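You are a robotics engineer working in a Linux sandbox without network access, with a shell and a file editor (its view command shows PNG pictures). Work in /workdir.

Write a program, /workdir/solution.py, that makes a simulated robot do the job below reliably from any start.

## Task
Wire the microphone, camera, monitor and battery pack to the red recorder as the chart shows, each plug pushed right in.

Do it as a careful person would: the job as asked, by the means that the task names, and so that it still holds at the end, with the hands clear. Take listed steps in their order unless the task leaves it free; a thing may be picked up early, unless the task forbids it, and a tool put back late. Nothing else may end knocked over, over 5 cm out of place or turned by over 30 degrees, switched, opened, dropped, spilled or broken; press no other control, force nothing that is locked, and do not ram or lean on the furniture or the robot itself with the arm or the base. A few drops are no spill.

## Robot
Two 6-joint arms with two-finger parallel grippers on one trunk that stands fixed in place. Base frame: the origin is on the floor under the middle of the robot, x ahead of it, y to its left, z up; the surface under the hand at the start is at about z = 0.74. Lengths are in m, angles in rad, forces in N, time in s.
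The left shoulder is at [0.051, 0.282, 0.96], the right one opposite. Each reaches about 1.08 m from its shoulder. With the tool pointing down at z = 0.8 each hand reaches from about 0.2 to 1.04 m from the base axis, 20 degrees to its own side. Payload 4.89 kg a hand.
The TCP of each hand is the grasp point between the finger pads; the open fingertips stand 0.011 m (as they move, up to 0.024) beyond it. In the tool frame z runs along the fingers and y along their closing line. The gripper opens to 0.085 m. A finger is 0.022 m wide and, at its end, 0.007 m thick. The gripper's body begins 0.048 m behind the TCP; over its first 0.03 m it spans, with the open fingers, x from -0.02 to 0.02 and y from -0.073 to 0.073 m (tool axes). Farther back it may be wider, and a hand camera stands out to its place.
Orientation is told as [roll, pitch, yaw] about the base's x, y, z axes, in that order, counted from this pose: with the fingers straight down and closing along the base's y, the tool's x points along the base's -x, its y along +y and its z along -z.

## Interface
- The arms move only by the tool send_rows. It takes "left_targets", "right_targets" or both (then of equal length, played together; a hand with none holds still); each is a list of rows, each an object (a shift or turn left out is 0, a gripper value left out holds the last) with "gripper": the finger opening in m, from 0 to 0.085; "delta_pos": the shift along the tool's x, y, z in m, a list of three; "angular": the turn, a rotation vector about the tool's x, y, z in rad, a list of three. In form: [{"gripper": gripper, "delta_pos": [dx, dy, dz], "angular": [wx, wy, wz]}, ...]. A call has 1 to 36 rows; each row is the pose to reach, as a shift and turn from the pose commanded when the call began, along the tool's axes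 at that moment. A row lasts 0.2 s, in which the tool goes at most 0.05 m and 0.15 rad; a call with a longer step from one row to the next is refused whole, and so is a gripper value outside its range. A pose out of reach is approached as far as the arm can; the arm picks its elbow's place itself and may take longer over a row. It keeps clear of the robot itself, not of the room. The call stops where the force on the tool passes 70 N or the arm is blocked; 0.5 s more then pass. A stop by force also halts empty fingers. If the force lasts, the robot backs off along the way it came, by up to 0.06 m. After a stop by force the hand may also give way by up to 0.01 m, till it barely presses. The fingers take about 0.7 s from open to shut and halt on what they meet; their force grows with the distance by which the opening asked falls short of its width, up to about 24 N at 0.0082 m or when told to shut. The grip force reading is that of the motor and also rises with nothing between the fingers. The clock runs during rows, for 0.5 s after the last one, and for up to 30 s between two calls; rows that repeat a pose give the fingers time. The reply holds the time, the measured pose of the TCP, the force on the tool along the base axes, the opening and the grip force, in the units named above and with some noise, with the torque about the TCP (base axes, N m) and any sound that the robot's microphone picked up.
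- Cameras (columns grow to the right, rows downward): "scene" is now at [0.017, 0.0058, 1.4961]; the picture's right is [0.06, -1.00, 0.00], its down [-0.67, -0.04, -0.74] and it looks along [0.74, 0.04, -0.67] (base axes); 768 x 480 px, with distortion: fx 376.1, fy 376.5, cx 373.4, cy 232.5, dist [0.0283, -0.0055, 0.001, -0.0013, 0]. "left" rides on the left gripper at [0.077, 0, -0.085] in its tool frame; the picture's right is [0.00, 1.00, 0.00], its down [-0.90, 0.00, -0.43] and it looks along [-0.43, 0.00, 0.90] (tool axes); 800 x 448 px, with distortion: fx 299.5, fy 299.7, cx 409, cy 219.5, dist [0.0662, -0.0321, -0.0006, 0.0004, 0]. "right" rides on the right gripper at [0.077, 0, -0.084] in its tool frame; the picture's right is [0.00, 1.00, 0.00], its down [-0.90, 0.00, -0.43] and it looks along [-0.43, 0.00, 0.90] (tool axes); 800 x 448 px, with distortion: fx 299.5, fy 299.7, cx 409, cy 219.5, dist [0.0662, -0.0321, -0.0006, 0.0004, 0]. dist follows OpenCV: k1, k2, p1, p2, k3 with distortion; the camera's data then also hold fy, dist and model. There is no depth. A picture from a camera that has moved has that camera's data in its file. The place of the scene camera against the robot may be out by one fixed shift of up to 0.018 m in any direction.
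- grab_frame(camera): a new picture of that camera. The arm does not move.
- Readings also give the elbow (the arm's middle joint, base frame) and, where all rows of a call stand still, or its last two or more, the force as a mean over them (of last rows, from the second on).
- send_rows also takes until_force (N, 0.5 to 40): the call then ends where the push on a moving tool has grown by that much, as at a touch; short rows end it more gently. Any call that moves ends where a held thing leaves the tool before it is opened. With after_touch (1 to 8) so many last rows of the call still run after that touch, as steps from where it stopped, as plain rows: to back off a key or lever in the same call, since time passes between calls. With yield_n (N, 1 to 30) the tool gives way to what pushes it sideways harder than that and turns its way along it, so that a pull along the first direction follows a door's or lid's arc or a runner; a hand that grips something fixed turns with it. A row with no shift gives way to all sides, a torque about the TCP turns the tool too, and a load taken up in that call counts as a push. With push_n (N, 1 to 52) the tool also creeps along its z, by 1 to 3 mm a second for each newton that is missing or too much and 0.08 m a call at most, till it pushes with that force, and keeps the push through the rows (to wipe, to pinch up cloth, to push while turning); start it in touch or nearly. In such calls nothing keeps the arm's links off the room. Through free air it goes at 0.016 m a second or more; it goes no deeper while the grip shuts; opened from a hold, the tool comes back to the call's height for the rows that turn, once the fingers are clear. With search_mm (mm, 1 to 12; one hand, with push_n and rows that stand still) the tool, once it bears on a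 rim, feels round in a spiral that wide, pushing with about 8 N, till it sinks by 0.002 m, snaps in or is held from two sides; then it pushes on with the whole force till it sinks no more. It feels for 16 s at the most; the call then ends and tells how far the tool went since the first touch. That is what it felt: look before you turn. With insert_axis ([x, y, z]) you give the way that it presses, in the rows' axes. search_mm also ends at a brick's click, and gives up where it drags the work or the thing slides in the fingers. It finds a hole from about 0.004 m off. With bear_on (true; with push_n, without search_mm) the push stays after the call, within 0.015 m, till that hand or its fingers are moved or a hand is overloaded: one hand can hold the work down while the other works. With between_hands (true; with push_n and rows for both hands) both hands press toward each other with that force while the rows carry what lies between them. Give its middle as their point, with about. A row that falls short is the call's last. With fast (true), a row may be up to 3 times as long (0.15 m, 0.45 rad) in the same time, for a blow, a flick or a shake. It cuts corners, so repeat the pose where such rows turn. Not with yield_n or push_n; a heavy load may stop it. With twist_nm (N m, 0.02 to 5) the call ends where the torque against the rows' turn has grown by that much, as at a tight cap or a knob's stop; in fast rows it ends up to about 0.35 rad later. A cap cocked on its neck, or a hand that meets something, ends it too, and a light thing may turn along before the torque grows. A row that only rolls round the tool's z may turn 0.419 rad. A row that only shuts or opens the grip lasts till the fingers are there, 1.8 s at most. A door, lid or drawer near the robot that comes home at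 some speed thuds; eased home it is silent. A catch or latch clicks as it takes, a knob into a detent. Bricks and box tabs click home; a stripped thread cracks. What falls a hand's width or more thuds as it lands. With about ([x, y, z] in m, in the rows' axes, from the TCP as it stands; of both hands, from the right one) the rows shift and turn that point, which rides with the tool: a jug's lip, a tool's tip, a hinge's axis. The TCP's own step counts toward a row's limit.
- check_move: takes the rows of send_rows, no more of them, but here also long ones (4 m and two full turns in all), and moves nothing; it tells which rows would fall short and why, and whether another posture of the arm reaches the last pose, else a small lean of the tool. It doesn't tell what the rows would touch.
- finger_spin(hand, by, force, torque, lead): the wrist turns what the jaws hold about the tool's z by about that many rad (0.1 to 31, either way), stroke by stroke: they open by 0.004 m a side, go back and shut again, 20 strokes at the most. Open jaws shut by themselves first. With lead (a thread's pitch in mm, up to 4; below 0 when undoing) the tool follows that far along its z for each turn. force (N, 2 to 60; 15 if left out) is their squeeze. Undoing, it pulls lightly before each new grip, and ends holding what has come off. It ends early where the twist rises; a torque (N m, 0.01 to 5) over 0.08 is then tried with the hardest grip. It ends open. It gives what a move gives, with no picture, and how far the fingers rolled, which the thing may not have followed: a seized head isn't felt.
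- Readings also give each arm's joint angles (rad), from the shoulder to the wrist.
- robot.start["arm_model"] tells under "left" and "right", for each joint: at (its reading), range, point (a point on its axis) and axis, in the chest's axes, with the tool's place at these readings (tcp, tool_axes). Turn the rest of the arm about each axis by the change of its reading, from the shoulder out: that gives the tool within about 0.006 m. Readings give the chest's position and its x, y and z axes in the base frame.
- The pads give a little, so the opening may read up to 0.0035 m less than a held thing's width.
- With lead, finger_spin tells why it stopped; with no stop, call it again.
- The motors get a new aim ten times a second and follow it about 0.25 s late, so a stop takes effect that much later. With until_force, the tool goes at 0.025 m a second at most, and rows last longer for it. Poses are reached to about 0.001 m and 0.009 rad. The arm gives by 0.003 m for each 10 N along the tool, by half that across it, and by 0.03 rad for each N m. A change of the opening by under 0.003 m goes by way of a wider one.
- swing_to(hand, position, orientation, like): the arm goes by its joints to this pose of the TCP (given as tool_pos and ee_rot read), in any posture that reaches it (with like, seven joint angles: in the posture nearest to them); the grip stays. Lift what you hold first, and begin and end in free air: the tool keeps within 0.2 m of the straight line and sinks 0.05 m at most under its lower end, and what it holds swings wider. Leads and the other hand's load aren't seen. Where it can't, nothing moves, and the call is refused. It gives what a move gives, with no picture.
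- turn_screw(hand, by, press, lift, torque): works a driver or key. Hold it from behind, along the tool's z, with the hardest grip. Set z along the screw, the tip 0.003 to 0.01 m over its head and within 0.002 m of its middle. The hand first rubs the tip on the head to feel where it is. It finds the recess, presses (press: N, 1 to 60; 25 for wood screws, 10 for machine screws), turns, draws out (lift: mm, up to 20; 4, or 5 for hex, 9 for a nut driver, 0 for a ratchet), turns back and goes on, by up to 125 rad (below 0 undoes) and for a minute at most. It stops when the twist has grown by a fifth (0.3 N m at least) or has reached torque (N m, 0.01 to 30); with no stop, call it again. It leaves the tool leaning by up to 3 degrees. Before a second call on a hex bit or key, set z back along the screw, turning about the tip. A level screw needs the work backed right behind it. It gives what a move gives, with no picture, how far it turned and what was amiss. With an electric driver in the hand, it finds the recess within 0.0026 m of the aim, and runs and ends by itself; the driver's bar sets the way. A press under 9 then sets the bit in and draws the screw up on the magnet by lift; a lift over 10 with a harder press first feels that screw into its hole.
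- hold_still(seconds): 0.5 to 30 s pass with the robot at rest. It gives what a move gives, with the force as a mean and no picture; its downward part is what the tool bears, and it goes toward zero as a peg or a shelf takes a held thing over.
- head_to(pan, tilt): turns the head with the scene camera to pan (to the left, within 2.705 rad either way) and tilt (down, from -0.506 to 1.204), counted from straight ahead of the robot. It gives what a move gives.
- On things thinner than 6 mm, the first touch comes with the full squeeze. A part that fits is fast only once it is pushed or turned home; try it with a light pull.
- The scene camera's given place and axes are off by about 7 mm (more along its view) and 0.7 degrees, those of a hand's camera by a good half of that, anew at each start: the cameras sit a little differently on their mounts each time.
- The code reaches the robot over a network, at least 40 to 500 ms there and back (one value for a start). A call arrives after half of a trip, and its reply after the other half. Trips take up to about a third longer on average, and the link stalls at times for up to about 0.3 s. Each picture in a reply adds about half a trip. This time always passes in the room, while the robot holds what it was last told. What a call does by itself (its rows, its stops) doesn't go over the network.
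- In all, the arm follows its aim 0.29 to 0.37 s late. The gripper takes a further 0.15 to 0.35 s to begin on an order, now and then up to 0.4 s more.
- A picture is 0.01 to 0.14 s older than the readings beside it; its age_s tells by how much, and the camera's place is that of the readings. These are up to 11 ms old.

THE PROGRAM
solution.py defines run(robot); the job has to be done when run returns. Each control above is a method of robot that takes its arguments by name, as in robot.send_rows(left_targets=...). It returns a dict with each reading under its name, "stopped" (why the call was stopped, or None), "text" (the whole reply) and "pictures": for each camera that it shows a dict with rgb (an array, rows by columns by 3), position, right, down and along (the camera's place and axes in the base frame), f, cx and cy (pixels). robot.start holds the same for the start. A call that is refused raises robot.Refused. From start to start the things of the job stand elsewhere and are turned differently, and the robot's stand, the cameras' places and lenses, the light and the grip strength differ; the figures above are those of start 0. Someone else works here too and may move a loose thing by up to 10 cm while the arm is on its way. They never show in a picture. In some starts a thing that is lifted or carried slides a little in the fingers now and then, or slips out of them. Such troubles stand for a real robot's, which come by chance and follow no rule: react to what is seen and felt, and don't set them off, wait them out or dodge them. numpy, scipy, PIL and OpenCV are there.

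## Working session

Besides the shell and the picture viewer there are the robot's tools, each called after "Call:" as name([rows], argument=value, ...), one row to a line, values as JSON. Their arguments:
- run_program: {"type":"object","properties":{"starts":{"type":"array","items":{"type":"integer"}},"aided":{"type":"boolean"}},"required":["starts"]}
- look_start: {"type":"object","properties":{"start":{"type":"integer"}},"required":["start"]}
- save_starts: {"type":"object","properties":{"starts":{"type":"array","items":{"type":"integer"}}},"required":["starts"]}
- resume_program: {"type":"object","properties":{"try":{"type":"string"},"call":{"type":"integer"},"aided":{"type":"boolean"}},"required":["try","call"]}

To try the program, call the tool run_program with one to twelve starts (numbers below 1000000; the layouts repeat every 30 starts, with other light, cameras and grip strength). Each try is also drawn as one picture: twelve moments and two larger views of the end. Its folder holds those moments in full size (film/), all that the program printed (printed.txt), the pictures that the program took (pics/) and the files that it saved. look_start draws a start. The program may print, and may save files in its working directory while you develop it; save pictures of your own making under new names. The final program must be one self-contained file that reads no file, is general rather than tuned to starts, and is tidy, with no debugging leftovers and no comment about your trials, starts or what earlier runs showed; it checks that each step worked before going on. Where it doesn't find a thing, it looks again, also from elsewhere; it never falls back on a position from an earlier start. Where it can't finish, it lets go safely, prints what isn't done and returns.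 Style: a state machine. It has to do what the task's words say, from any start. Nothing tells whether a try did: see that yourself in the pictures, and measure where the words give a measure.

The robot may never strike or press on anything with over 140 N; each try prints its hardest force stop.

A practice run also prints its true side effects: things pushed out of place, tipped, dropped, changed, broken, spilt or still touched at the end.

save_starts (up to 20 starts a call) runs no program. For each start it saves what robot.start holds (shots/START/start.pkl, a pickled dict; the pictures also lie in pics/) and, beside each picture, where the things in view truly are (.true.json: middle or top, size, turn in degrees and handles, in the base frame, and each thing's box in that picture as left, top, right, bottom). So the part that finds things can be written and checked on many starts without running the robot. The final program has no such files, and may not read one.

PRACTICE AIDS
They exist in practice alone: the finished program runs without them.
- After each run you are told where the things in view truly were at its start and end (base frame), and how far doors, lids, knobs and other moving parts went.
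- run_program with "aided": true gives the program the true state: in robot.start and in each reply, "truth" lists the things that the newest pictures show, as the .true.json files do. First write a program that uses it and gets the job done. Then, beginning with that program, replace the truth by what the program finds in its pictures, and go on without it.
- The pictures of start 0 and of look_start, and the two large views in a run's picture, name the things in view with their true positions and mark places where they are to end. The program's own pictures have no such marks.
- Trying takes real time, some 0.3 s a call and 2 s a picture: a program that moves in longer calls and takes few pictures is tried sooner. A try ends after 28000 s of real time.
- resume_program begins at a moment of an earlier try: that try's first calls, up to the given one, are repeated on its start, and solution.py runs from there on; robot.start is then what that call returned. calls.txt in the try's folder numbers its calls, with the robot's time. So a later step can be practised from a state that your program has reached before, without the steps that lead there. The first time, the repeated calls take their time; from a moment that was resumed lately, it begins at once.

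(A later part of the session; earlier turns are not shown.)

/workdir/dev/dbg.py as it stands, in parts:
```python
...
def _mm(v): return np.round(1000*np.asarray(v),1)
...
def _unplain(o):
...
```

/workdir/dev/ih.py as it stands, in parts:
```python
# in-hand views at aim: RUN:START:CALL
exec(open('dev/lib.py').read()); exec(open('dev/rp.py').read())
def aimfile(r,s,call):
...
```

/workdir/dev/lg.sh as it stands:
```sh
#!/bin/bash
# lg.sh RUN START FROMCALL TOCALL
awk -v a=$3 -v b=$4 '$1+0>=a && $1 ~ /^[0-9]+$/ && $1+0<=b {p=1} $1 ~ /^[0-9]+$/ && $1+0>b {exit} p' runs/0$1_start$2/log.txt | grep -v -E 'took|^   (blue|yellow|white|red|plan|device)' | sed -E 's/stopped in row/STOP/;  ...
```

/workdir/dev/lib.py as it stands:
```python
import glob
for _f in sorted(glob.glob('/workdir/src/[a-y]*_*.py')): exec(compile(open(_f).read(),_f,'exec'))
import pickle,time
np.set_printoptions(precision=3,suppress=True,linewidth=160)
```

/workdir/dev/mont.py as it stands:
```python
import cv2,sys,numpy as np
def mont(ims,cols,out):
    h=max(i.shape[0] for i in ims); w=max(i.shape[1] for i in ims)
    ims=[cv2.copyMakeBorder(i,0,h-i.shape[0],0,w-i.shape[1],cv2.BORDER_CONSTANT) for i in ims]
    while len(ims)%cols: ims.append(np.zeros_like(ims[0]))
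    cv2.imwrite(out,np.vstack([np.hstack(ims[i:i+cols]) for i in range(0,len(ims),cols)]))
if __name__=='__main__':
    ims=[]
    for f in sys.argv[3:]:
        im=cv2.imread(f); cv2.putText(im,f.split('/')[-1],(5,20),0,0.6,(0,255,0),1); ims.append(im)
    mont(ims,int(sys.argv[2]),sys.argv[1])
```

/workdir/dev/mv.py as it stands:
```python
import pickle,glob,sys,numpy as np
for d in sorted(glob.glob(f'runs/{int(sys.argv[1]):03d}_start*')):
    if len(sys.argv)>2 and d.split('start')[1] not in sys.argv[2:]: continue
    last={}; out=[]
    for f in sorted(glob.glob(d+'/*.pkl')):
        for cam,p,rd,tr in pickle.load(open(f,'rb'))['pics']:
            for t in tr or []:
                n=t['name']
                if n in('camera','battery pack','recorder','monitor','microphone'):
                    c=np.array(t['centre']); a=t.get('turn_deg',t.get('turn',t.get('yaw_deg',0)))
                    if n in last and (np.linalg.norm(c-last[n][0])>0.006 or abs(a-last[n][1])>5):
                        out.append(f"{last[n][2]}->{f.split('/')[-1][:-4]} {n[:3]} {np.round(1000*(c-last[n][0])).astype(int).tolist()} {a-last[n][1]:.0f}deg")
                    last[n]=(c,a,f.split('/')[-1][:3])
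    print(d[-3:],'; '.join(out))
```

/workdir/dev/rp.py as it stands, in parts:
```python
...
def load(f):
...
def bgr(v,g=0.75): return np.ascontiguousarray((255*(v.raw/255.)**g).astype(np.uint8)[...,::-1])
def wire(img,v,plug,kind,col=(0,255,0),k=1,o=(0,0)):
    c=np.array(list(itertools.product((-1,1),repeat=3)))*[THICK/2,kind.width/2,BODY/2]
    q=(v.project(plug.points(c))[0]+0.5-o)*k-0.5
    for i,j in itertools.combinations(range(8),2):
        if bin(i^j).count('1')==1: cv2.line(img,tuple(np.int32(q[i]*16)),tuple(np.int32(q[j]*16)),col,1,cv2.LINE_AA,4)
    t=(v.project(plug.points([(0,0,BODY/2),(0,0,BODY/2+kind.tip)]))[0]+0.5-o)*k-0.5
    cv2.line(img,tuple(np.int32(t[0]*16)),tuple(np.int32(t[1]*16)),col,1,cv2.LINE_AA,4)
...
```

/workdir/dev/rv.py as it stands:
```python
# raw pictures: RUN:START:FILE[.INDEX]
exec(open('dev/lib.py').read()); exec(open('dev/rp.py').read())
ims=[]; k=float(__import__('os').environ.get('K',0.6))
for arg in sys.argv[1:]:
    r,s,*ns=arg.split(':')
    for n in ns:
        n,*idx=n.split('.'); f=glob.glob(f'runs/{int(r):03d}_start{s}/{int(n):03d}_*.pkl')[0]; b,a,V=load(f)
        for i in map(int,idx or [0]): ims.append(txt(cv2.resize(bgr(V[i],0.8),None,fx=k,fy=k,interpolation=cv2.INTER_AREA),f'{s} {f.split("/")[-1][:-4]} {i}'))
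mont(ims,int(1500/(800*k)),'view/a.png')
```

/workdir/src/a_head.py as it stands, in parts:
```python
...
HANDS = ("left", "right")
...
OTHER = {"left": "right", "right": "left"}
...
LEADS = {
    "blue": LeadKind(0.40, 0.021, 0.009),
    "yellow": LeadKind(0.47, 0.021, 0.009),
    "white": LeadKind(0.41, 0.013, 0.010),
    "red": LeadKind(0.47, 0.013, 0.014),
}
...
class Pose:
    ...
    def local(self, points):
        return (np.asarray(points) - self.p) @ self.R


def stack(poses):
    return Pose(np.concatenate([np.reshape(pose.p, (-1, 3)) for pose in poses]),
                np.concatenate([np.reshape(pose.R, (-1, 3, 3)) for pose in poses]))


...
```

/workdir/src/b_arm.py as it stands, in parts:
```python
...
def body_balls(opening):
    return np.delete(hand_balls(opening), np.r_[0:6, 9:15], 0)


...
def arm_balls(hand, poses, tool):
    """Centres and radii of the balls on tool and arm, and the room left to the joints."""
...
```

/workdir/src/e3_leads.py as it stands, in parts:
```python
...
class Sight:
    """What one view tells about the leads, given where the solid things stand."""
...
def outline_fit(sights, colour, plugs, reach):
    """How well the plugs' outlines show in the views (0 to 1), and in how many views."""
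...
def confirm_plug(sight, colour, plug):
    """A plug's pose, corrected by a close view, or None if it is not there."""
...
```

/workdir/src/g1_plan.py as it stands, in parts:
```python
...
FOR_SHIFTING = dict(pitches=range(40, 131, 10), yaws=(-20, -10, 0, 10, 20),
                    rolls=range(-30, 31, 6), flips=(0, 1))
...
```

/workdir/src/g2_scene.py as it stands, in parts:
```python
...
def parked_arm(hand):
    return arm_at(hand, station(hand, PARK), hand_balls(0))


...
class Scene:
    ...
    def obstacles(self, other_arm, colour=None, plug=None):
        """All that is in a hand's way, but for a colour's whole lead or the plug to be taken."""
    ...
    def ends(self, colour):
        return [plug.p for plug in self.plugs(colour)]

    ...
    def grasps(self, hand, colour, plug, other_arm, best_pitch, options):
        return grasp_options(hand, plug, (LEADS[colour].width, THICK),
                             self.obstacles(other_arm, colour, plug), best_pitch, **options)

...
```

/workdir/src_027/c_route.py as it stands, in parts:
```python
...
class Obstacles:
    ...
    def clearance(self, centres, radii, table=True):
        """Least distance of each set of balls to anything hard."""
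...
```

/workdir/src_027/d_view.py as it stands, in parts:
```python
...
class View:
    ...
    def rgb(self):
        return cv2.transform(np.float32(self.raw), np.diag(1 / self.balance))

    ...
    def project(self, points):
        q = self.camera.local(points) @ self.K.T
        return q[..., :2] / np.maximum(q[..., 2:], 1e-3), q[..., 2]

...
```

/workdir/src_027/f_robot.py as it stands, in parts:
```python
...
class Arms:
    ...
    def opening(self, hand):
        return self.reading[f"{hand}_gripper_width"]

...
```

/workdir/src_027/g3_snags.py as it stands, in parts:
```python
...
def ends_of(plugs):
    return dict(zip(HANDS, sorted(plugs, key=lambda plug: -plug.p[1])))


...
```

View /workdir/view/a.png

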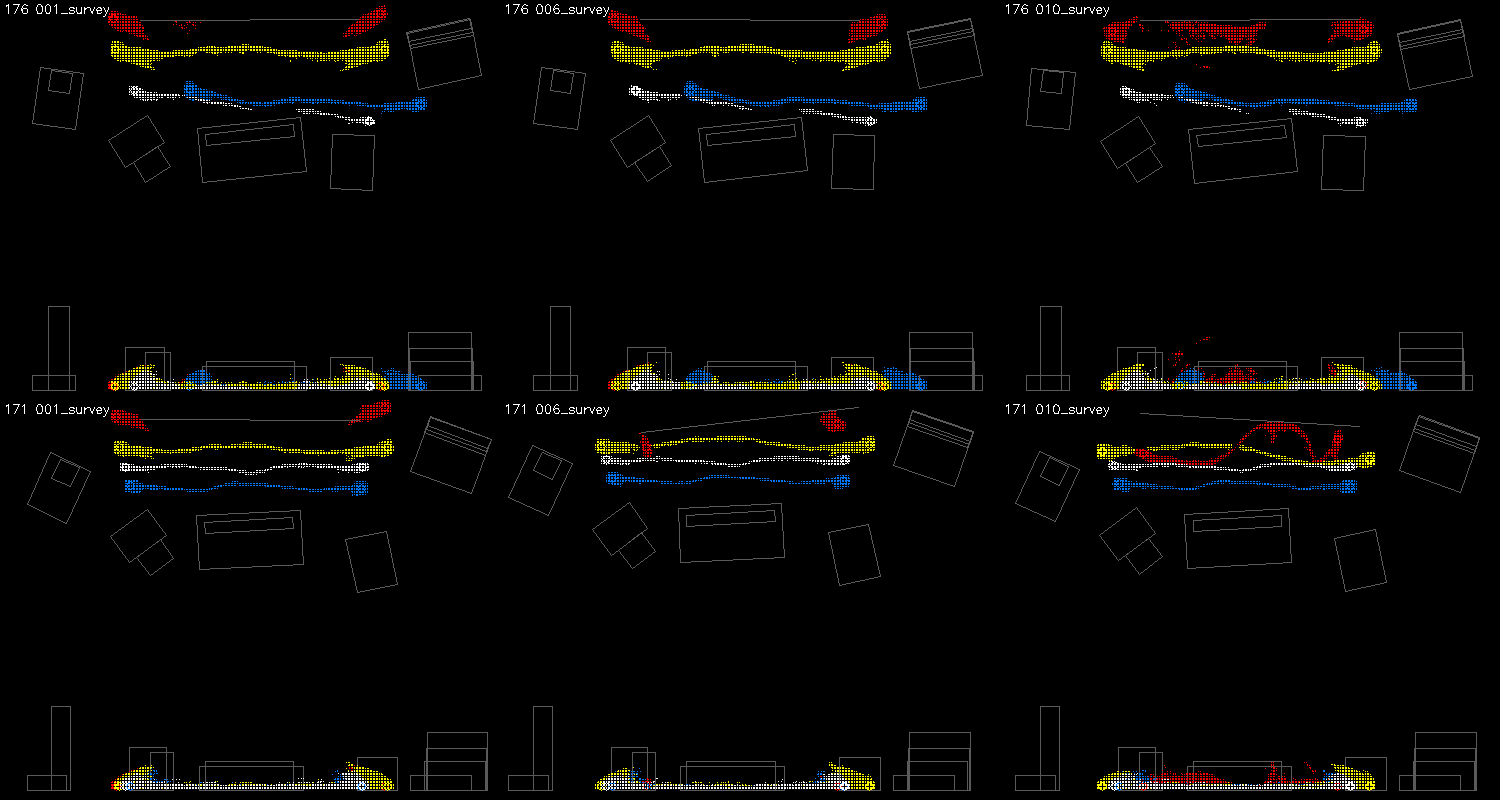

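```bash
cd /workdir && dev/lg.sh 28 176 490 560 | cut -c1-120; grep -A8 -E '^== (survey|look)' runs/028_start176/log.txt | grep -c red; grep -E '^   red' runs/028_start176/log.txt | cut -c1-220
```

```text
491 l n12 p[748 137 1018] F[-1 0 0.] T0.02 w003 
== choose (call 493)
== take (call 493)
494 l n8 p[580 359 1029] F[0 0 -0] T0.02 w003 
495 r n8 p[920 -238 999.] F[-1 -0 -0] T0.02 w001 
496 r n7 until=3 p[1017 -254 804] F[0. 0 0] T0.02 w001 
497 r n1 p[1017 -254 804] F[0 0 0] T0.05 w243 
499 r n2 p[1019 -253 789.] F[-0 0 -0] T0.02 w243 
500 r n2 p[1020 -253 789] F[0 0 0] T0.08 w243 
501 r n2 until=5 p[1025 -250 769] F[0 0 0] T0.02 w243 
502 r n1 p[1025 -250 769] F[-0 0 0.] T0.03 w181 
503 r n1 until=3 p[1025 -250 768] F[-0 -0 1] T0.04 w181 STOP 1: 
504 r n1 p[1025 -250 768] F[-0 0 -0] T0.04 w132 
505 r n2 p[1025 -250 797] F[0. 0 0] T0.05 w132 
== lay_down (call 505)
506 r n10 until=3 p[847 -368 788] F[0 0 -0] T0.04 w129 
507 r n1 until=4 p[846 -369 769] F[0 0 -0] T0.07 w129 
== let_go (call 507)
508 r n1 p[846 -368 769] F[0 -1 -0] T0.01 w232 
509 r n2 p[838 -367 798] F[0 -0 -0] T0.02 w232 
510 r n1 until=4 p[832 -366. 827] F[-0 0 -0] T0.01 w232 
511 r n8 until=3 p[830 -309 983.] F[0 -1 -0] T0.06 w232 
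512 r n9 p[868 -252. 1011] F[0. -0 -0] T0.00 w232 
== look (call 512)
513 r n1 p[868 -252 1011] F[0. -0 0.] T0.02 w000 
514 l n10 p[867 188. 1008] F[0 0 0.] T0.04 w003 
517 l n17 p[988 267 1012.] F[-0 0 0] T0.02 w003 
520 l n12 p[749 138 1018] F[-0 0 1] T0.03 w003 
523 l n12 p[1008 137 1000] F[0 -0 0] T0.05 w003 
526 l n8 p[879 326 1001] F[0 0 0] T0.01 w003 
529 l n7 p[777 119 1019] F[-0 -0 -0] T0.02 w003 
== choose (call 531)
== take (call 531)
532 l n9 p[580 358 1030] F[0 0 0] T0.07 w003 
533 r n2 p[792 -201 994] F[0 0. 0.] T0.04 w000 
534 r n8 until=3 p[879 -324 801] F[-0 0 0] T0.01 w000 
535 r n1 p[879 -324 801] F[0 -0 -0] T0.04 w222 
537 r n2 p[878 -334 786] F[0 -0 -0] T0.03 w222 
538 r n2 p[877 -332 786] F[-0 -0 -0] T0.05 w222 
539 r n2 p[877 -333 787] F[0 0 -0] T0.04 w222 
540 r n2 until=5 p[873 -341 768] F[-0 -0 -0] T0.00 w222 
541 r n1 p[873 -341 768] F[-0 0 0] T0.03 w131 
542 r n2 p[873 -340 797] F[-0 0 0] T0.02 w131 
== aim (call 542)
543 r n9 until=3 p[841. -244 994] F[0 0 -1] T0.06 w131 
544 r n3 p[829 -212 987] F[-0 0 -0] T0.04 w131 
545 r n11 until=3 p[740. 57 878] F[0 -0 0] T0.03 w129 
 inhand err [0 -0 0] mouth moved [0. 0. 0.]
== insert (call 546)
547 r n2 until=5 p[742 55 830] F[0 0 0] T0.05 w133 
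548 r n2 p[742 54 831] F[-1 0 -0] T0.03 w133 
549 r n2 p[742 56 831] F[0. 0 0] T0.02 w133 
550 r n5 push_=16 searc=4 p[740 57 811.] F[-0 -0 2] T0.04 w133 SNAP STOP 5: sank
== let_go (call 550)
551 r n1 p[740 57 811] F[-0 0 -0] T0.01 w229 
552 r n2 p[715 68 822] F[0 -0 -0] T0.04 w229 
553 r n1 until=4 p[689 80 831] F[-0 0 -0] T0.02 w229 
554 r n11 until=3 p[750 -183 989.] F[-0 0 -0] T0.05 w229 
555 r n5 p[871. -253 1009] F[-0 0 -0] T0.04 w229 
== look (call 555)
556 r n1 p[871 -253 1009] F[0 0. -0] T0.03 w004 
557 l n10 p[868 185 1010] F[-0 0 0] T0.05 w003 
560 l n17 p[988 270 1009] F[0 0. 0] T0.05 w003 
11
   red 1916 in 0 [([1050.0, 248.0, 746.0], 0, 0, [0.0, 2.0, 0.0]), ([1058.0, -266.0, 746.0], 0, 0, [1.0, -3.0, 0.0])]
   red 2047 in 0 [([1041.0, -264.0, 748.0], 4, 0, [0.0, -3.0, -0.0]), ([1049.0, 247.0, 747.0], 2, 0, [1.0, 3.0, -0.0])]
   red 2421 in 0 [([1026.0, 232.0, 747.0], 0, 0, [-1.0, 2.0, -1.0]), ([1031.0, -251.0, 750.0], -12, -1, [-1.0, -3.0, -1.0])]
   red 1838 in 0 [([1026.0, 232.0, 747.0], 1, 0, [-1.0, 2.0, -1.0]), ([1031.0, -251.0, 749.0], -8, 0, [-1.0, -3.0, 0.0])]
   red 1706 in 0 [([1026.0, 231.0, 747.0], 0, 0, [-2.0, 3.0, -1.0]), ([1032.0, -250.0, 749.0], -8, 0, [-2.0, -4.0, 0.0])]
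   red 1753 in 0 [([1026.0, 232.0, 747.0], 2, 0, [-1.0, 2.0, -1.0]), ([1031.0, -251.0, 749.0], -11, 0, [-1.0, -3.0, -0.0])]
   red 1777 in 0 [([1027.0, 231.0, 747.0], 1, 0, [-2.0, 3.0, -1.0]), ([1031.0, -252.0, 749.0], -9, -1, [-1.0, -2.0, 0.0])]
   red 1834 in 0 [([1026.0, 231.0, 747.0], 1, 0, [-2.0, 3.0, -1.0]), ([1031.0, -251.0, 749.0], -9, 0, [-1.0, -3.0, 0.0])]
   red 1747 in 0 [([1026.0, 232.0, 747.0], 2, 0, [-1.0, 2.0, -1.0]), ([1032.0, -250.0, 749.0], -10, 0, [-2.0, -4.0, 0.0])]
   red 1713 in 0 [([1026.0, 232.0, 747.0], 1, 0, [-1.0, 2.0, -1.0]), ([1031.0, -251.0, 749.0], -9, 0, [-1.0, -3.0, 0.0])]
   red 1602 in 0 [([1026.0, 232.0, 747.0], 1, 0, [-1.0, 2.0, -1.0])]
   red 1775 in 0 [([1026.0, 232.0, 747.0], 1, 0, [-1.0, 2.0, -1.0]), ([1032.0, -251.0, 749.0], -8, 0, [-2.0, -3.0, 0.0])]
   red 1382 in 0 [([1027.0, 231.0, 746.0], 0, 0, [-2.0, 3.0, -0.0]), ([1031.0, -251.0, 749.0], -9, 4, [-1.0, -3.0, -0.0])]
   red 1105 in 0 [([868.0, -349.0, 747.0], 1, 0, [-2.0, -2.0, 0.0])]
   red 434 in 1 []
   red 443 in 1 []
   red 243 in 1 [([1005.0, 95.0, 746.0], 0, 0, [2.0, 2.0, -0.0])]
   red 375 in 1 []
   red 419 in 1 []
   red 450 in 1 []
   red 394 in 1 []
   red 459 in 1 []
   red 328 in 1 []
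   red 381 in 1 []
```

```bash
cd /workdir && K=0.62 python3 dev/rv.py 28:176:10.6.7.4.5 28:176:61.2.3 28:176:66.2.3.6 2>&1 | tail -3; ls runs/028_start176 | sed -n 58,70p; python3 dev/mv.py 28 | tail -14
```

```text
    for i in map(int,idx or [0]): ims.append(txt(cv2.resize(bgr(V[i],0.8),None,fx=k,fy=k,interpolation=cv2.INTER_AREA),f'{s} {f.split("/")[-1][:-4]} {i}'))
                                                                ~^^^
IndexError: list index out of range
058_look.pkl
059_choose.pkl
060_take.pkl
061_let_go.pkl
062_look.pkl
063_choose.pkl
064_take.pkl
065_aim.pkl
066_let_go.pkl
067_look.pkl
068_choose.pkl
069_recover.pkl
070_look.pkl
150 
151 
154 
155 
156 001->003_survey rec [-36, 8, -1] 0deg; 051->053_look rec [-11, 5, 0] 0deg; 061->062_aim rec [-14, -20, 0] 0deg
157 050->052_look mic [-7, 0, 0] 0deg; 068->070_look mic [-6, -1, 0] 0deg
158 001->003_survey bat [-37, -3, -1] 0deg; 029->031_look mon [-27, 8, 0] 0deg
160 
163 053->054_aim mon [-13, -1, 0] 0deg
168 037->038_aim bat [-38, 6, 66] 0deg; 038->040_look bat [12, -7, -66] 0deg
171 037->039_look rec [-10, -15, 1] 0deg; 050->052_look rec [14, 9, 0] 0deg; 062->063_aim rec [-21, -9, -1] 0deg
176 
```

```bash
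cd /workdir && K=0.62 python3 dev/rv.py 28:176:10.6.7.4 28:176:58.2.3 28:176:62.2.3 28:176:67.2.3 28:176:70.2.3.6 2>&1 | tail -3
```

```text
(no output)
```

View /workdir/view/a.png

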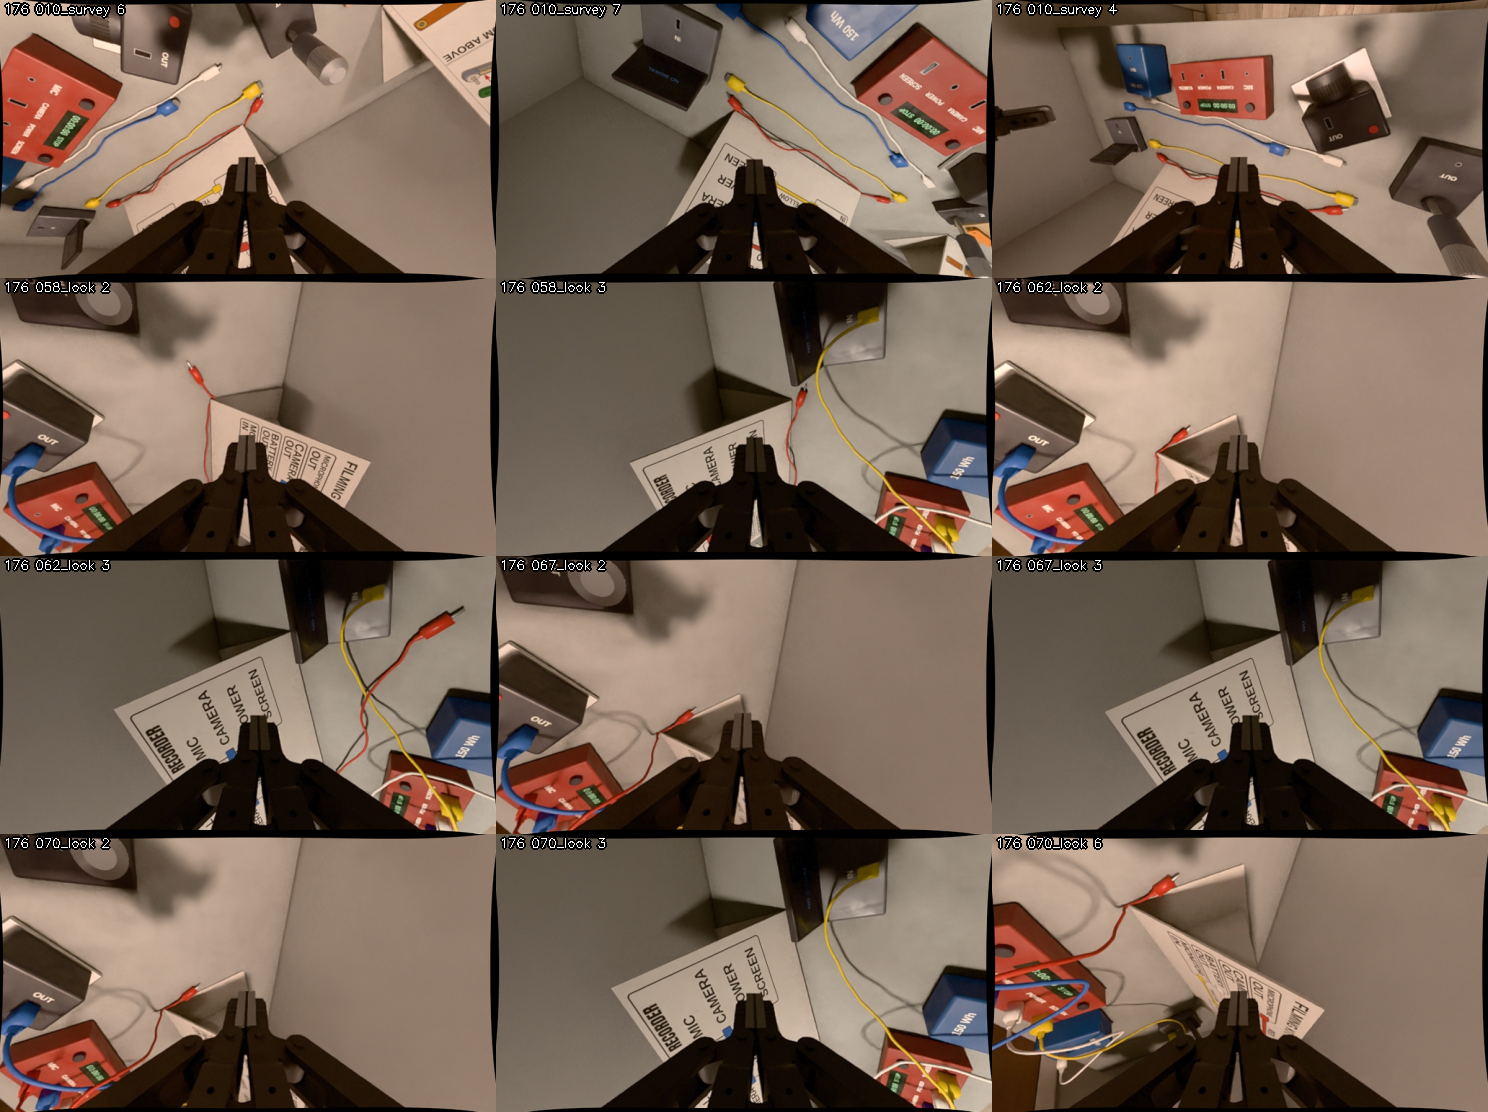

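```bash
cd /workdir && cat dev/rp.py; cat > dev/sn.py <<'EOF'
# red plugs against the chart's foot, first surveys
exec(open('dev/lib.py').read()); exec(open('dev/rp.py').read())
import re
rows=[]
for f in sorted(glob.glob('runs/02[3-9]_start*/001_survey.pkl')+glob.glob('runs/03*_start*/001_survey.pkl')):
    s=int(re.search(r'start(\d+)',f).group(1))
    try: sc=_unplain(pickle.load(open(f,'rb'))['after'])['scene']
    except Exception as e: continue
    if not sc or len(sc.loose['red'])<2: continue
    ch=sc.room.chart; E=ends_of(sc.loose['red'])
    lg=open(f.replace('001_survey.pkl','log.txt')).read().split('== choose')[0]; m=re.search(r'snags (.*)',lg)
    rows.append((s%30,s,f[5:8],f'foot x {ch.p[0]:.3f}',[(_mm(ch.local(E[h].p))[:2].round().tolist(),round(1000*ch.local(E[h].p-0.04*E[h].R[:,2])[1])) for h in HANDS],re.sub(r"[ '\(\)]+|array",' ',m.group(1)) if m else ''))
for r in sorted(rows): print(*r)
EOF
python3 dev/sn.py
```

```text
# after lib.py: replay of saved states
import glob,sys,re; sys.path.insert(0,'/workdir/dev')
from mont import mont
_ALL=[s for p in WIRING.values() for s in p]; RELIEF=0.01; _src=open('/workdir/dev/dbg.py').read(); exec(_src[_src.index('def _plain'):_src.index('class _Robot')])
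class _R: pass
def load(f):
    d=pickle.load(open(f,'rb')); b,a=_unplain(d['before']),_unplain(d['after']); V=[]
    for cam,p,rd,tr in d['pics']:
        p=dict(p); p['rgb']=cv2.imdecode(p['rgb'],1); ro=_R(); ro.start=rd; A=Arms(ro); balls=[]
        for h in HANDS:
            c,rad,_=arm_balls(h,stack([A.pose(h)]),hand_balls(A.opening(h)) if h!=cam else np.zeros((0,4))); balls.append(np.column_stack([c[0],rad]))
        v=View(cam,p,A.pose(cam),A.opening(cam),np.concatenate(balls)); v.truth=tr or []; v.reading=rd
        V.append(v.calibrate(a['mounts'][cam]) if a['mounts'] else v)
    return b,a,V
def bgr(v,g=0.75): return np.ascontiguousarray((255*(v.raw/255.)**g).astype(np.uint8)[...,::-1])
def wire(img,v,plug,kind,col=(0,255,0),k=1,o=(0,0)):
    c=np.array(list(itertools.product((-1,1),repeat=3)))*[THICK/2,kind.width/2,BODY/2]
    q=(v.project(plug.points(c))[0]+0.5-o)*k-0.5
    for i,j in itertools.combinations(range(8),2):
        if bin(i^j).count('1')==1: cv2.line(img,tuple(np.int32(q[i]*16)),tuple(np.int32(q[j]*16)),col,1,cv2.LINE_AA,4)
    t=(v.project(plug.points([(0,0,BODY/2),(0,0,BODY/2+kind.tip)]))[0]+0.5-o)*k-0.5
    cv2.line(img,tuple(np.int32(t[0]*16)),tuple(np.int32(t[1]*16)),col,1,cv2.LINE_AA,4)
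def txt(img,s): cv2.putText(img,s,(3,13),0,0.42,(0,0,0),3); cv2.putText(img,s,(3,13),0,0.42,(255,255,255),1); return imgTraceback (most recent call last):
  File "/workdir/dev/sn.py", line 12, in <module>
    rows.append((s%30,s,f[5:8],f'foot x {ch.p[0]:.3f}',[(_mm(ch.local(E[h].p))[:2].round().tolist(),round(1000*ch.local(E[h].p-0.04*E[h].R[:,2])[1])) for h in HANDS],re.sub(r"[ '\(\)]+|array",' ',m.group(1)) if m else ''))
                                                         ^^^
NameError: name '_mm' is not defined
```

```bash
cd /workdir && echo "
def _mm(v): return np.round(1000*np.asarray(v),1)" >> dev/rp.py && python3 dev/sn.py
```

```text
0 120 027 foot x 0.940 [([-256.0, -22.0], -22), ([258.0, -8.0], -9)] 
0 150 028 foot x 0.941 [([-255.0, -24.0], -23), ([260.0, -7.0], -10)] 
1 121 027 foot x 0.947 [([-279.0, -25.0], -26), ([238.0, -20.0], -21)] 
1 151 028 foot x 0.948 [([-279.0, -25.0], -25), ([237.0, -20.0], -22)] 
2 92 026 foot x 0.947 [([-255.0, -6.0], -8), ([257.0, 46.0], 40)] [ red , chart , right , np.False_ ]
2 122 027 foot x 0.947 [([-255.0, -4.0], -6), ([257.0, 45.0], 40)] [ red , chart ,   [155. , 210. , 100.8, 48.5] ]
3 63 025 foot x 0.946 [([-342.0, 13.0], 8), ([171.0, -40.0], -37)] 
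3 123 027 foot x 0.946 [([-341.0, 15.0], 9), ([171.0, -41.0], -37)] 
4 124 027 foot x 0.996 [([-258.0, 12.0], 3), ([256.0, -22.0], -21)] 
4 154 028 foot x 0.994 [([-258.0, 11.0], 2), ([256.0, -21.0], -20)] 
5 125 027 foot x 0.936 [([-260.0, -10.0], -12), ([255.0, -9.0], -10)] 
5 155 028 foot x 0.937 [([-260.0, -13.0], -14), ([255.0, -10.0], -11)] 
6 66 025 foot x 0.939 [([-259.0, 7.0], 11), ([251.0, 12.0], 10)] [ blue , recorder , right , False , red , chart , left , True ]
6 96 026 foot x 0.941 [([-258.0, 6.0], 13), ([252.0, 12.0], 11)] [ blue , recorder , None, False , red , chart , left , np.True_ ]
6 156 028 foot x 0.942 [([-259.0, 5.0], 9), ([252.0, 9.0], 8)] [ blue , recorder , None , red , chart ,   [210. , 209.1, 49.5, 44. ] ]
7 67 025 foot x 1.044 [([-326.0, -56.0], -56), ([187.0, -44.0], -46)] 
7 127 027 foot x 1.049 [([-325.0, -68.0], -67), ([189.0, -46.0], -48)] 
7 157 028 foot x 1.047 [([-324.0, -62.0], -61), ([187.0, -43.0], -45)] 
8 68 025 foot x 1.045 [([-210.0, -40.0], -45), ([302.0, -88.0], -86)] [ blue , battery , right , False ]
8 98 026 foot x 1.044 [([-210.0, -40.0], -44), ([303.0, -87.0], -85)] [ blue , battery , None, False ]
8 158 028 foot x 1.043 [([-210.0, -38.0], -43), ([302.0, -88.0], -86)] [ blue , battery , None ]
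9 69 025 foot x 0.936 [([-256.0, 4.0], 6), ([259.0, 37.0], 33)] [ red , chart , left , True ]
9 99 026 foot x 0.937 [([-256.0, 6.0], 8), ([259.0, 37.0], 32)] [ red , chart , left , np.True_ ]
10 70 025 foot x 0.951 [([-251.0, -27.0], -28), ([266.0, -23.0], -25)] 
10 160 028 foot x 0.950 [([-252.0, -24.0], -25), ([264.0, -24.0], -26)] 
11 101 026 foot x 1.050 [([-258.0, 3.0], 4), ([256.0, 32.0], 25)] [ red , chart , left , np.True_ ]
11 131 027 foot x 1.050 [([-258.0, 2.0], 4), ([257.0, 30.0], 25)] [ red , chart ,   [210. , 210. , 49.1, 48.9] ]
12 102 026 foot x 0.947 [([-360.0, 43.0], 35), ([147.0, -40.0], -35)] [ red , chart , left , np.False_ ]
13 103 026 foot x 1.045 [([-258.0, -7.0], -8), ([255.0, 11.0], 10)] [ red , chart , right , np.False_ ]
13 163 028 foot x 1.045 [([-258.0, -9.0], -9), ([256.0, 11.0], 8)] [ red , chart ,   [-70. , 210. , 329.8, 47.4] ]
14 134 027 foot x 0.947 [([-257.0, -14.0], -14), ([259.0, 8.0], 9)] [ red , chart ,   [-94. , 210. , 352.2, 49.8] ]
16 106 026 foot x 0.950 [([-250.0, -11.0], -10), ([262.0, 29.0], 23)] [ red , chart , right , np.False_ ]
17 77 025 foot x 0.994 [([-266.0, 18.0], 17), ([252.0, 26.0], 24)] [ red , chart , left , True ]
17 107 026 foot x 0.994 [([-266.0, 17.0], 16), ([251.0, 26.0], 24)] [ red , chart , left , np.True_ ]
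17 137 027 foot x 0.996 [([-266.0, 15.0], 14), ([252.0, 24.0], 22)] [ red , chart ,   [210. , 210. , 57.3, 42.8] ]
18 168 028 foot x 0.937 [([-244.0, -34.0], -32), ([270.0, 2.0], -2)] 
19 139 027 foot x 0.947 [([-257.0, 18.0], 16), ([259.0, 6.0], 8)] [ red , chart ,   [210. , 210. , 47.8, 49.8] ]
21 171 028 foot x 0.946 [([-256.0, 7.0], 7), ([259.0, 25.0], 22)] [ red , chart ,   [210. , 210. , 47.2, 49.8] ]
24 144 027 foot x 0.997 [([-255.0, 22.0], 15), ([258.0, -6.0], -11)] [ red , chart ,   [210. , 146. , 47.6, 113.3] ]
25 115 026 foot x 0.997 [([-193.0, -36.0], -35), ([312.0, 18.0], 22)] [ red , chart , right , np.False_ ]
26 116 026 foot x 1.046 [([-262.0, 5.0], 4), ([250.0, 12.0], 3)] [ red , chart , left , np.True_ ]
26 176 028 foot x 1.047 [([-263.0, 4.0], 2), ([251.0, 11.0], 1)] [ red , chart ,   [210. , 189. , 52.9, 63. ] ]
29 89 025 foot x 0.948 [([-209.0, -33.0], -28), ([300.0, 45.0], 37)] [ blue , recorder , right , False , red , chart , right , False ]
29 119 026 foot x 0.949 [([-208.0, -33.0], -28), ([299.0, 44.0], 36)] [ blue , recorder , None, False , red , chart , right , np.False_ ]
```

```bash
cd /workdir && dev/lg.sh 28 171 20 165 | grep -v -E '^[0-9]+ l n(6|12|9|8|10) p\[(6|7|8)[0-9]+\.? [0-9]+\.? (99|10)' | cut -c1-120; cat > /tmp/cp.py <<'EOF'
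exec(open('dev/lib.py').read()); exec(open('dev/rp.py').read())
b,a,V=load('runs/028_start176/004_lead_round.pkl'); sc=b['scene']; plug=b['snag'].ends['right']; s=Sight(V[0],sc.room)
print(outline_fit([s],'red',stack([plug]),0.0018), confirm_plug(s,'red',plug))
v=V[0]; q=v.project(plug.p[None])[0][0].astype(int); print(v.rgb[q[1],q[0]],v.raw[q[1],q[0]],s.tints['red'][q[1],q[0]]/400)
im=bgr(v,0.5); wire(im,v,plug,LEADS['red']); t=np.uint8(np.clip(s.tints['red']/2.,0,255)); t=cv2.merge([t,np.uint8(s.votes[...,3]>0)*60,t]); cv2.imwrite('view/a.png',np.hstack([im,t]))
EOF
python3 /tmp/cp.py; grep -n -A16 '^def tint' src/d_view.py
```

```text
21 r n5 p[580 -358. 1029] F[-0 1 -0] T0.04 w000 
22 l n12 p[949 242 799] F[-0 -0 -0] T0.05 w000 
23 l n1 p[949 242 799] F[0 -0 0] T0.04 w221 
25 l n2 p[948 239 786] F[-0 -0 0] T0.04 w221 
26 l n2 p[950. 240 787] F[-1 -0 0] T0.03 w221 
27 l n2 p[950 239 786] F[-0 -0 0] T0.02 w221 
28 l n2 until=5 p[951 241 767] F[0 0 -0] T0.05 w221 
29 l n1 p[951 241 767] F[-1 0 1] T0.03 w129 
30 l n1 p[951 241 767] F[1. 0 0] T0.04 w129 
== lead_round (call 30)
31 r n16 p[968. -279 805.] F[0 0 -0] T0.05 w000 
32 r n1 p[967 -279 804] F[-0 0 -0] T0.02 w257 
34 r n2 p[967 -275 786] F[0. -0 0.] T0.02 w257 
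35 r n2 p[964 -275 784] F[-0 -0 -0] T0.03 w257 
36 r n2 p[965 -276 785] F[0 -0 0] T0.04 w257 
37 r n2 until=5 p[968 -275 767.] F[0 -0 0] T0.04 w257 
38 r n1 p[968 -275 766] F[0 -0 -0] T0.03 w131 
39 l n1 until=3 p[951 230 768] F[-0 -0 -0] T0.04 w129 STOP 1: 
40 r n10 p[925 -265 768] F[-0 -0 -0] T0.09 w131 
41 r n12 p[923 -255. 766] F[0 -0 2] T0.08 w131 
42 r n12 p[915 -241 765] F[1 -2 5] T0.06 w131 
43 r n6 p[912 -225 766] F[-0 -3 5.] T0.07 w131 
44 r n6 p[913 -212 766.] F[-1. -6. 5] T0.11 w131 
45 r n6 p[913 -195 766.] F[-0 -9 7] T0.26 w126 
46 r n6 p[913 -174 766] F[0 -9 7.] T0.30 w126 
47 r n6 p[909 -158. 768] F[-0 -2 -1] T0.10 w130 
48 r n2 p[912 -140 778] F[-0 -2 -1] T0.12 w130 
49 r n3 p[912 -109 779] F[-0 -3 -1] T0.16 w130 
50 r n3 p[912. -80 778] F[-0 -4. -1] T0.18 w130 
51 r n6 p[916. -107 777] F[-0 1. -0] T0.04 w130 
52 r n8 p[917 -136 772] F[-0 1 1] T0.04 w130 
53 r n11 p[915 -165 771.] F[-0 1 0] T0.02 w130 
54 r n5 p[916. -195 767] F[-0 0 -0] T0.04 w130 
55 r n1 p[915 -196 767] F[0 -0 0] T0.04 w232 
56 r n2 p[915 -196 798] F[0 0 0.] T0.02 w227 
57 r n1 until=4 p[914 -195 827] F[-0 -0 -1] T0.05 w227 
== hold_chart (call 57)
58 r n9 p[942 -95 829] F[0 0. -0] T0.04 w227 
59 r n1 p[943 -96 829] F[0 -0 0] T0.02 w001 
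60 r n2 until=6 p[956 -80 801.] F[-0 0 0.] T0.06 w001 STOP 2: 
== draw_out (call 60)
61 l n1 p[952 240 769] F[-0 -1 -0] T0.06 w129 
62 l n11 p[935 235 767] F[1 1 1] T0.09 w129 
63 l n12 p[919 220 774] F[0 2 -2] T0.13 w129 
64 l n12 p[912 202 781.] F[2 2 -2] T0.12 w129 
65 l n6 p[909 185 782] F[-0 9 -4.] T0.42 w129 
66 l n5 p[899 165 792] F[6. 16 -6] T0.46 w129 
67 l n3 p[880. 145 796] F[0 7 -2] T0.24 w129 STOP 3: the force on the tool passed its limit at 70 N (the readi
TROUBLE a move was stopped: STOP 3: the force on the tool passed its limit at 70 N (the readings are from afte
== recover (call 67)
68 l n18 until=3 p[880 141 806.] F[0 1 -2] T0.06 w129 STOP 1: 
69 l n1 until=8.914794548272354 p[879 146 797] F[0 -0 -2] T0.09 w129 
70 l n2 until=4 p[880 145 776] F[-1 0 1] T0.02 w129 STOP 2: 
71 l n1 p[881 144 775] F[-1. 0. 0] T0.03 w228 
72 r n2 p[933 -105 839] F[0 -0 0] T0.02 w001 
73 r n1 until=5 p[920. -113 863] F[0 -0 -0] T0.02 w001 
74 r n8 p[763 -236 1005] F[-0 0 -0] T0.04 w001 
75 l n2 p[882. 145 805] F[0 0 -0] T0.02 w228 
76 l n1 until=5 p[880 141 834] F[0. 0 -0] T0.04 w228 
77 l n7 p[762 204 1010] F[0 0 -0] T0.03 w228 
== survey (call 77)
78 l n1 p[762 203 1010] F[-0 -0 0] T0.04 w001 
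79 l n5 p[683. 281 1019.] F[-0 0 1.] T0.02 w001 
 snags [('red', 'chart', array([210. , 134.7, 37. , 43]))]
== choose (call 96)
== take_caught (call 96)
97 r n5 p[580 -361 1028] F[-1 -0 0] T0.02 w001 
98 l n10 p[874 140 806.] F[0 -0 -1.] T0.03 w001 
99 l n2 until=4 p[875 140 803] F[-0 0. 0] T0.04 w001 
100 l n1 p[875 140 803] F[-0 -0 0] T0.04 w218 
102 l n2 p[875 146 787.] F[0 0 1] T0.05 w218 
103 l n2 p[876 143 787] F[0 0 0.] T0.04 w218 
104 l n2 p[877 144 787] F[0 -0 -0] T0.02 w218 
105 l n2 until=5 p[878 147. 769] F[0. 0 0] T0.02 w218 
106 l n1 p[878 146 769] F[0 -0 0] T0.04 w131 
107 l n1 p[879 146 769] F[-0 -0 0] T0.06 w131 
== hold_chart (call 107)
108 r n13 p[930 -127 832] F[1. -0 -0] T0.05 w001 
109 r n2 until=6 p[947 -116 806] F[-1 0 -0] T0.06 w001 STOP 2: 
== draw_out (call 109)
110 l n1 p[879 146 770] F[0 0 0] T0.03 w131 
111 l n16 p[887 184 771] F[0. -0 0] T0.02 w131 
112 l n2 p[874 168 778] F[-0 0 -1] T0.06 w131 
113 l n8 p[873. 153 785.] F[1 3 -2] T0.12 w131 
114 l n8 p[873 139 784] F[0 7 -3] T0.25 w131 
115 l n4 p[870 128 788] F[-1. 17 -5] T0.42 w131 
116 l n3 p[855 99 793] F[2. 24 -12] T0.45 w127 
117 l n3 p[839 58 811] F[1 1 -2] T0.05 w129 
118 l n2 p[821 41. 815] F[1 1 -1] T0.03 w129 
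119 l n3 p[805 16 824] F[2 2 -2] T0.06 w129 
120 l n3 p[784 -7 833] F[3 1 -2] T0.07 w129 
121 l n4 p[769 -28 844] F[3 1 -2] T0.07 w129 
122 l n2 p[751 -49 854] F[4 1 -2] T0.07 w129 
123 l n4 p[732 -65 866.] F[3 1 -1] T0.03 w126 
124 l n5 p[706 -87 864.] F[3 0 -2] T0.04 w126 
125 l n2 p[685 -107 863] F[4 0 -1] T0.04 w126 
126 l n2 p[662. -125 866] F[5 1 -3] T0.09 w126 
127 l n2 p[643 -139. 864] F[5 1. -2] T0.06 w126 
128 l n4 p[625 -156 864] F[8 1 -2] T0.09 w126 
129 l n2 p[606 -167 863.] F[14 3 -4] T0.17 w130 
130 l n2 p[583 -184 864] F[9 0 -2] T0.16 w130 
131 l n2 p[562 -196 863] F[8. 1 -2] T0.12 w130 
132 l n2 p[540 -200 866] F[6 1 -2] T0.12 w130 
133 l n2 p[516 -204. 865.] F[-0 -0 -0] T0.04 w130 
134 r n2 p[934 -126 829] F[0 -0 1.] T0.02 w001 
135 r n1 until=5 p[923 -138 856] F[0 -0 0] T0.03 w001 
136 r n12 p[578 -358 1030.] F[0 -0 -0] T0.02 w001 
== lay_down (call 136)
137 l n16 until=3 p[873 163 789] F[-0 -0 0] T0.03 w130 
138 l n1 until=4 p[876 163 767] F[0 0 0] T0.02 w130 
== let_go (call 138)
139 l n1 p[876. 163 767] F[-1. 0 0.] T0.01 w227 
140 l n2 p[872 160 798] F[-0 0 -0] T0.01 w227 
141 l n1 until=4 p[869 163 826] F[-0 -0 0] T0.03 w227 
142 l n16 p[752 169 1011] F[0. -0 -0] T0.02 w227 
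== survey (call 142)
143 l n1 p[752 169 1011] F[-0 -0 0] T0.07 w000 
144 l n5 p[678 280 1018] F[0 -1. -0] T0.03 w000 
== choose (call 161)
== take (call 161)
162 l n5 p[579 357 1030] F[0 0 0.] T0.02 w000 
163 r n13 p[797 -187 809] F[0 0 -0] T0.04 w001 
164 r n2 until=3 p[811 -192 788] F[0. 0 -0] T0.03 w001 
165 r n1 p[811 -192 788] F[-0 0 -0] T0.06 w341 
(array([-0.185]), array([1.])) None
[74.008 72.588 67.82 ] [82 73 60] 0.0
18:def tint(rgb, colour):
19-    """A measure that is higher on a thing of this colour than round it, by about 1."""
20-    r, g, b = cv2.split(rgb)
21-    if colour == "red":
22-        return (r - g - np.abs(g - b)) / (r + 25) / 0.27
23-    if colour == "blue":
24-        return (b - np.maximum(r, g)) / (b + 25) / 0.22
25-    if colour == "yellow":
26-        return (g - b - np.abs(r - g)) / (g + 60) / 0.22
27-    return np.log(np.minimum(np.minimum(r, g), b) + 10) / 0.1
28-
29-
30-def lay(image, homography, shape, interpolation):
31-    """An image's values on a grid, and each cell's depth before the camera."""
32-    a, b, c = np.float32(homography[2])
33-    i, j = (np.arange(n, dtype=np.float32) for n in shape)
34-    return (cv2.warpPerspective(image, homography, shape, flags=interpolation | cv2.WARP_INVERSE_MAP),
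```

View /workdir/view/a.png

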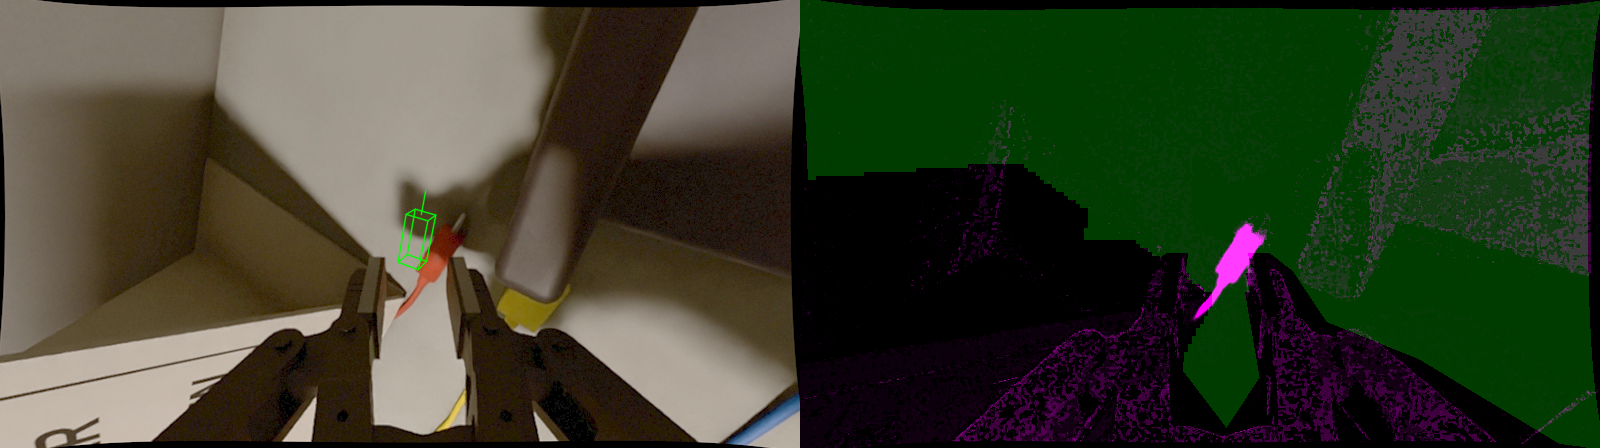

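```bash
cd /workdir && cat src/c_route.py | sed -n 1,75p; cat > /tmp/gr.py <<'EOF'
exec(open('dev/lib.py').read()); exec(open('dev/rp.py').read())
for f in ['runs/028_start163','runs/027_start131','runs/028_start176','runs/027_start137']:
    b,a,V=load(f+'/001_survey.pkl'); sc=a['scene']; E=ends_of(sc.loose['red'])
    for h in HANDS:
        g=sc.grasps(h,'red',E[h],parked_arm(OTHER[h]),90,FOR_SHIFTING); out=[]
        for r in np.unique(np.round(np.degrees(g.roll))):
            k=np.flatnonzero(np.round(np.degrees(g.roll))==r); k=k[np.argmin(g.cost[k])]
            c,rad,room=arm_balls(h,stack([g.tool[k]]),body_balls(g.opening[k])); gap=sc.obstacles(parked_arm(OTHER[h]),'red',E[h]).clearance(c,rad)
            if g.cost[k]<100: out.append(f'r{r:.0f}:{g.cost[k]-(g.roll[k]/.13)**2:.0f}(p{np.degrees(np.arccos(g.held.R[k,2,2])):.0f} room{1000*room[0]:.0f} gap{1000*gap[0]:.0f})')
        print(f[-3:],h,_mm(E[h].p),' '.join(out))
EOF
python3 /tmp/gr.py
```

```text
# ------------------------------------------------------- obstacles and routes

ROW_SHIFT, ROW_TURN = 0.045, 0.14


def box(pose, low, high):
    low, high = np.array(low, float), np.array(high, float)
    return Pose(pose.points([(low + high) / 2])[0], pose.R), (high - low) / 2


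def box_distance(solid, points):
    pose, half = solid
    beyond = np.abs(pose.local(points)) - half
    x, y, z = np.moveaxis(beyond, -1, 0)
    return np.sqrt(np.maximum(beyond, 0) ** 2 @ np.ones(3)) + np.minimum(np.maximum(np.maximum(x, y), z), 0)


def device_boxes(name, pose):
    return [box(pose, (u0, v0, 0), (u1, v1, top)) for u0, u1, v0, v1, top in SOLIDS[name]]


def chart_panel(chart):
    """Axes on the chart's face, at its foot: x to the right, y up the slope, z outward."""
    return chart @ Pose(np.zeros(3), turn(AHEAD, np.pi / 2 - CHART_LEAN))


def chart_boxes(chart):
    half = CHART_WIDTH / 2
    return [box(chart_panel(chart), (-half, 0, -0.06), (half, CHART_SLOPE, 0)),
            box(chart, (-half, 0.11, 0), (half, CHART_DEPTH, 0.19))]


class Obstacles:
    """The table, hard boxes and balls, and places on cables, which give way."""

    def __init__(self, boxes, balls=(), cables=()):
        self.boxes, self.balls = boxes, np.reshape(balls, (-1, 4))
        self.ball_tree = cKDTree(self.balls[:, :3])
        self.cable_tree = cKDTree(np.reshape(cables, (-1, 3)))

    def clearance(self, centres, radii, table=True):
        """Least distance of each set of balls to anything hard."""
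        gap, nearest = self.ball_tree.query(centres, distance_upper_bound=0.22)
        gap -= np.append(self.balls[:, 3], 0)[nearest]
        for solid in self.boxes:
            gap = np.minimum(gap, box_distance(solid, centres))
        if table:
            gap = np.minimum(gap, centres[..., 2] - TABLE)
        return (gap - radii).min(-1)

    def cable_clearance(self, centres, radii):
        gap, _ = self.cable_tree.query(centres, eps=0.05, distance_upper_bound=0.09)
        return (gap - radii).min(-1)


def nearness(gap, scale):
    """A cost that is 1 at a touch and grows e-fold for each scale nearer."""
    return np.exp(np.minimum(-gap / scale, 10))


def pressing(gap, scale):
    """A cost that fades before a touch and grows by 1 for each scale beyond it."""
    return np.logaddexp(0, -gap / scale)


def to_coordinates(hand, pose):
    """Place, lean from the vertical and wrist roll: straight lines in these suit the arm."""
    one = stack([pose])
    z = pose.R[:, 2]
    lean = z[:2] * np.arccos(np.clip(-z[2], -1, 1)) / max(np.hypot(*z[:2]), 1e-9)
    return np.r_[pose.p, lean, Posture(hand, one.p, one.R[..., 2]).roll_of(one.R)]


def leaning_direction(leans):
    """Directions that lean from straight down by some angles ahead and to the left."""
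163 left [1037.4  244.4  746.5] r-30:4(p100 room53 gap6) r-24:8(p60 room5 gap13) r-18:11(p60 room7 gap8)
163 right [1055.4 -270.2  746.5] r12:35(p120 room6 gap12) r18:4(p110 room7 gap23) r24:1(p90 room15 gap19) r30:1(p90 room35 gap15)
131 left [1049.6  177.1  746.5] r-30:3(p90 room17 gap12) r-24:2(p100 room10 gap17) r-18:6(p110 room4 gap10)
131 right [1083.1 -337.5  746.5] r24:9(p60 room12 gap8) r30:2(p80 room14 gap12)
176 left [1049.9  247.6  746.5] r-30:2(p90 room36 gap13) r-24:2(p90 room17 gap8) r-18:5(p110 room10 gap6) r-12:11(p120 room10 gap3)
176 right [1058.4 -265.9  746.5] r18:7(p70 room11 gap13) r24:3(p80 room13 gap10) r30:4(p70 room26 gap9)
137 left [1011.9  200.4  746.5] r-30:2(p90 room63 gap19) r-24:1(p90 room43 gap23) r-18:1(p90 room22 gap26) r-12:3(p100 room5 gap29) r-6:9(p110 room10 gap11)
137 right [1019.9 -317.6  746.5] r6:9(p110 room12 gap7) r12:1(p90 room10 gap19) r18:1(p90 room35 gap7) r24:2(p80 room52 gap17) r30:3(p80 room71 gap10)
```

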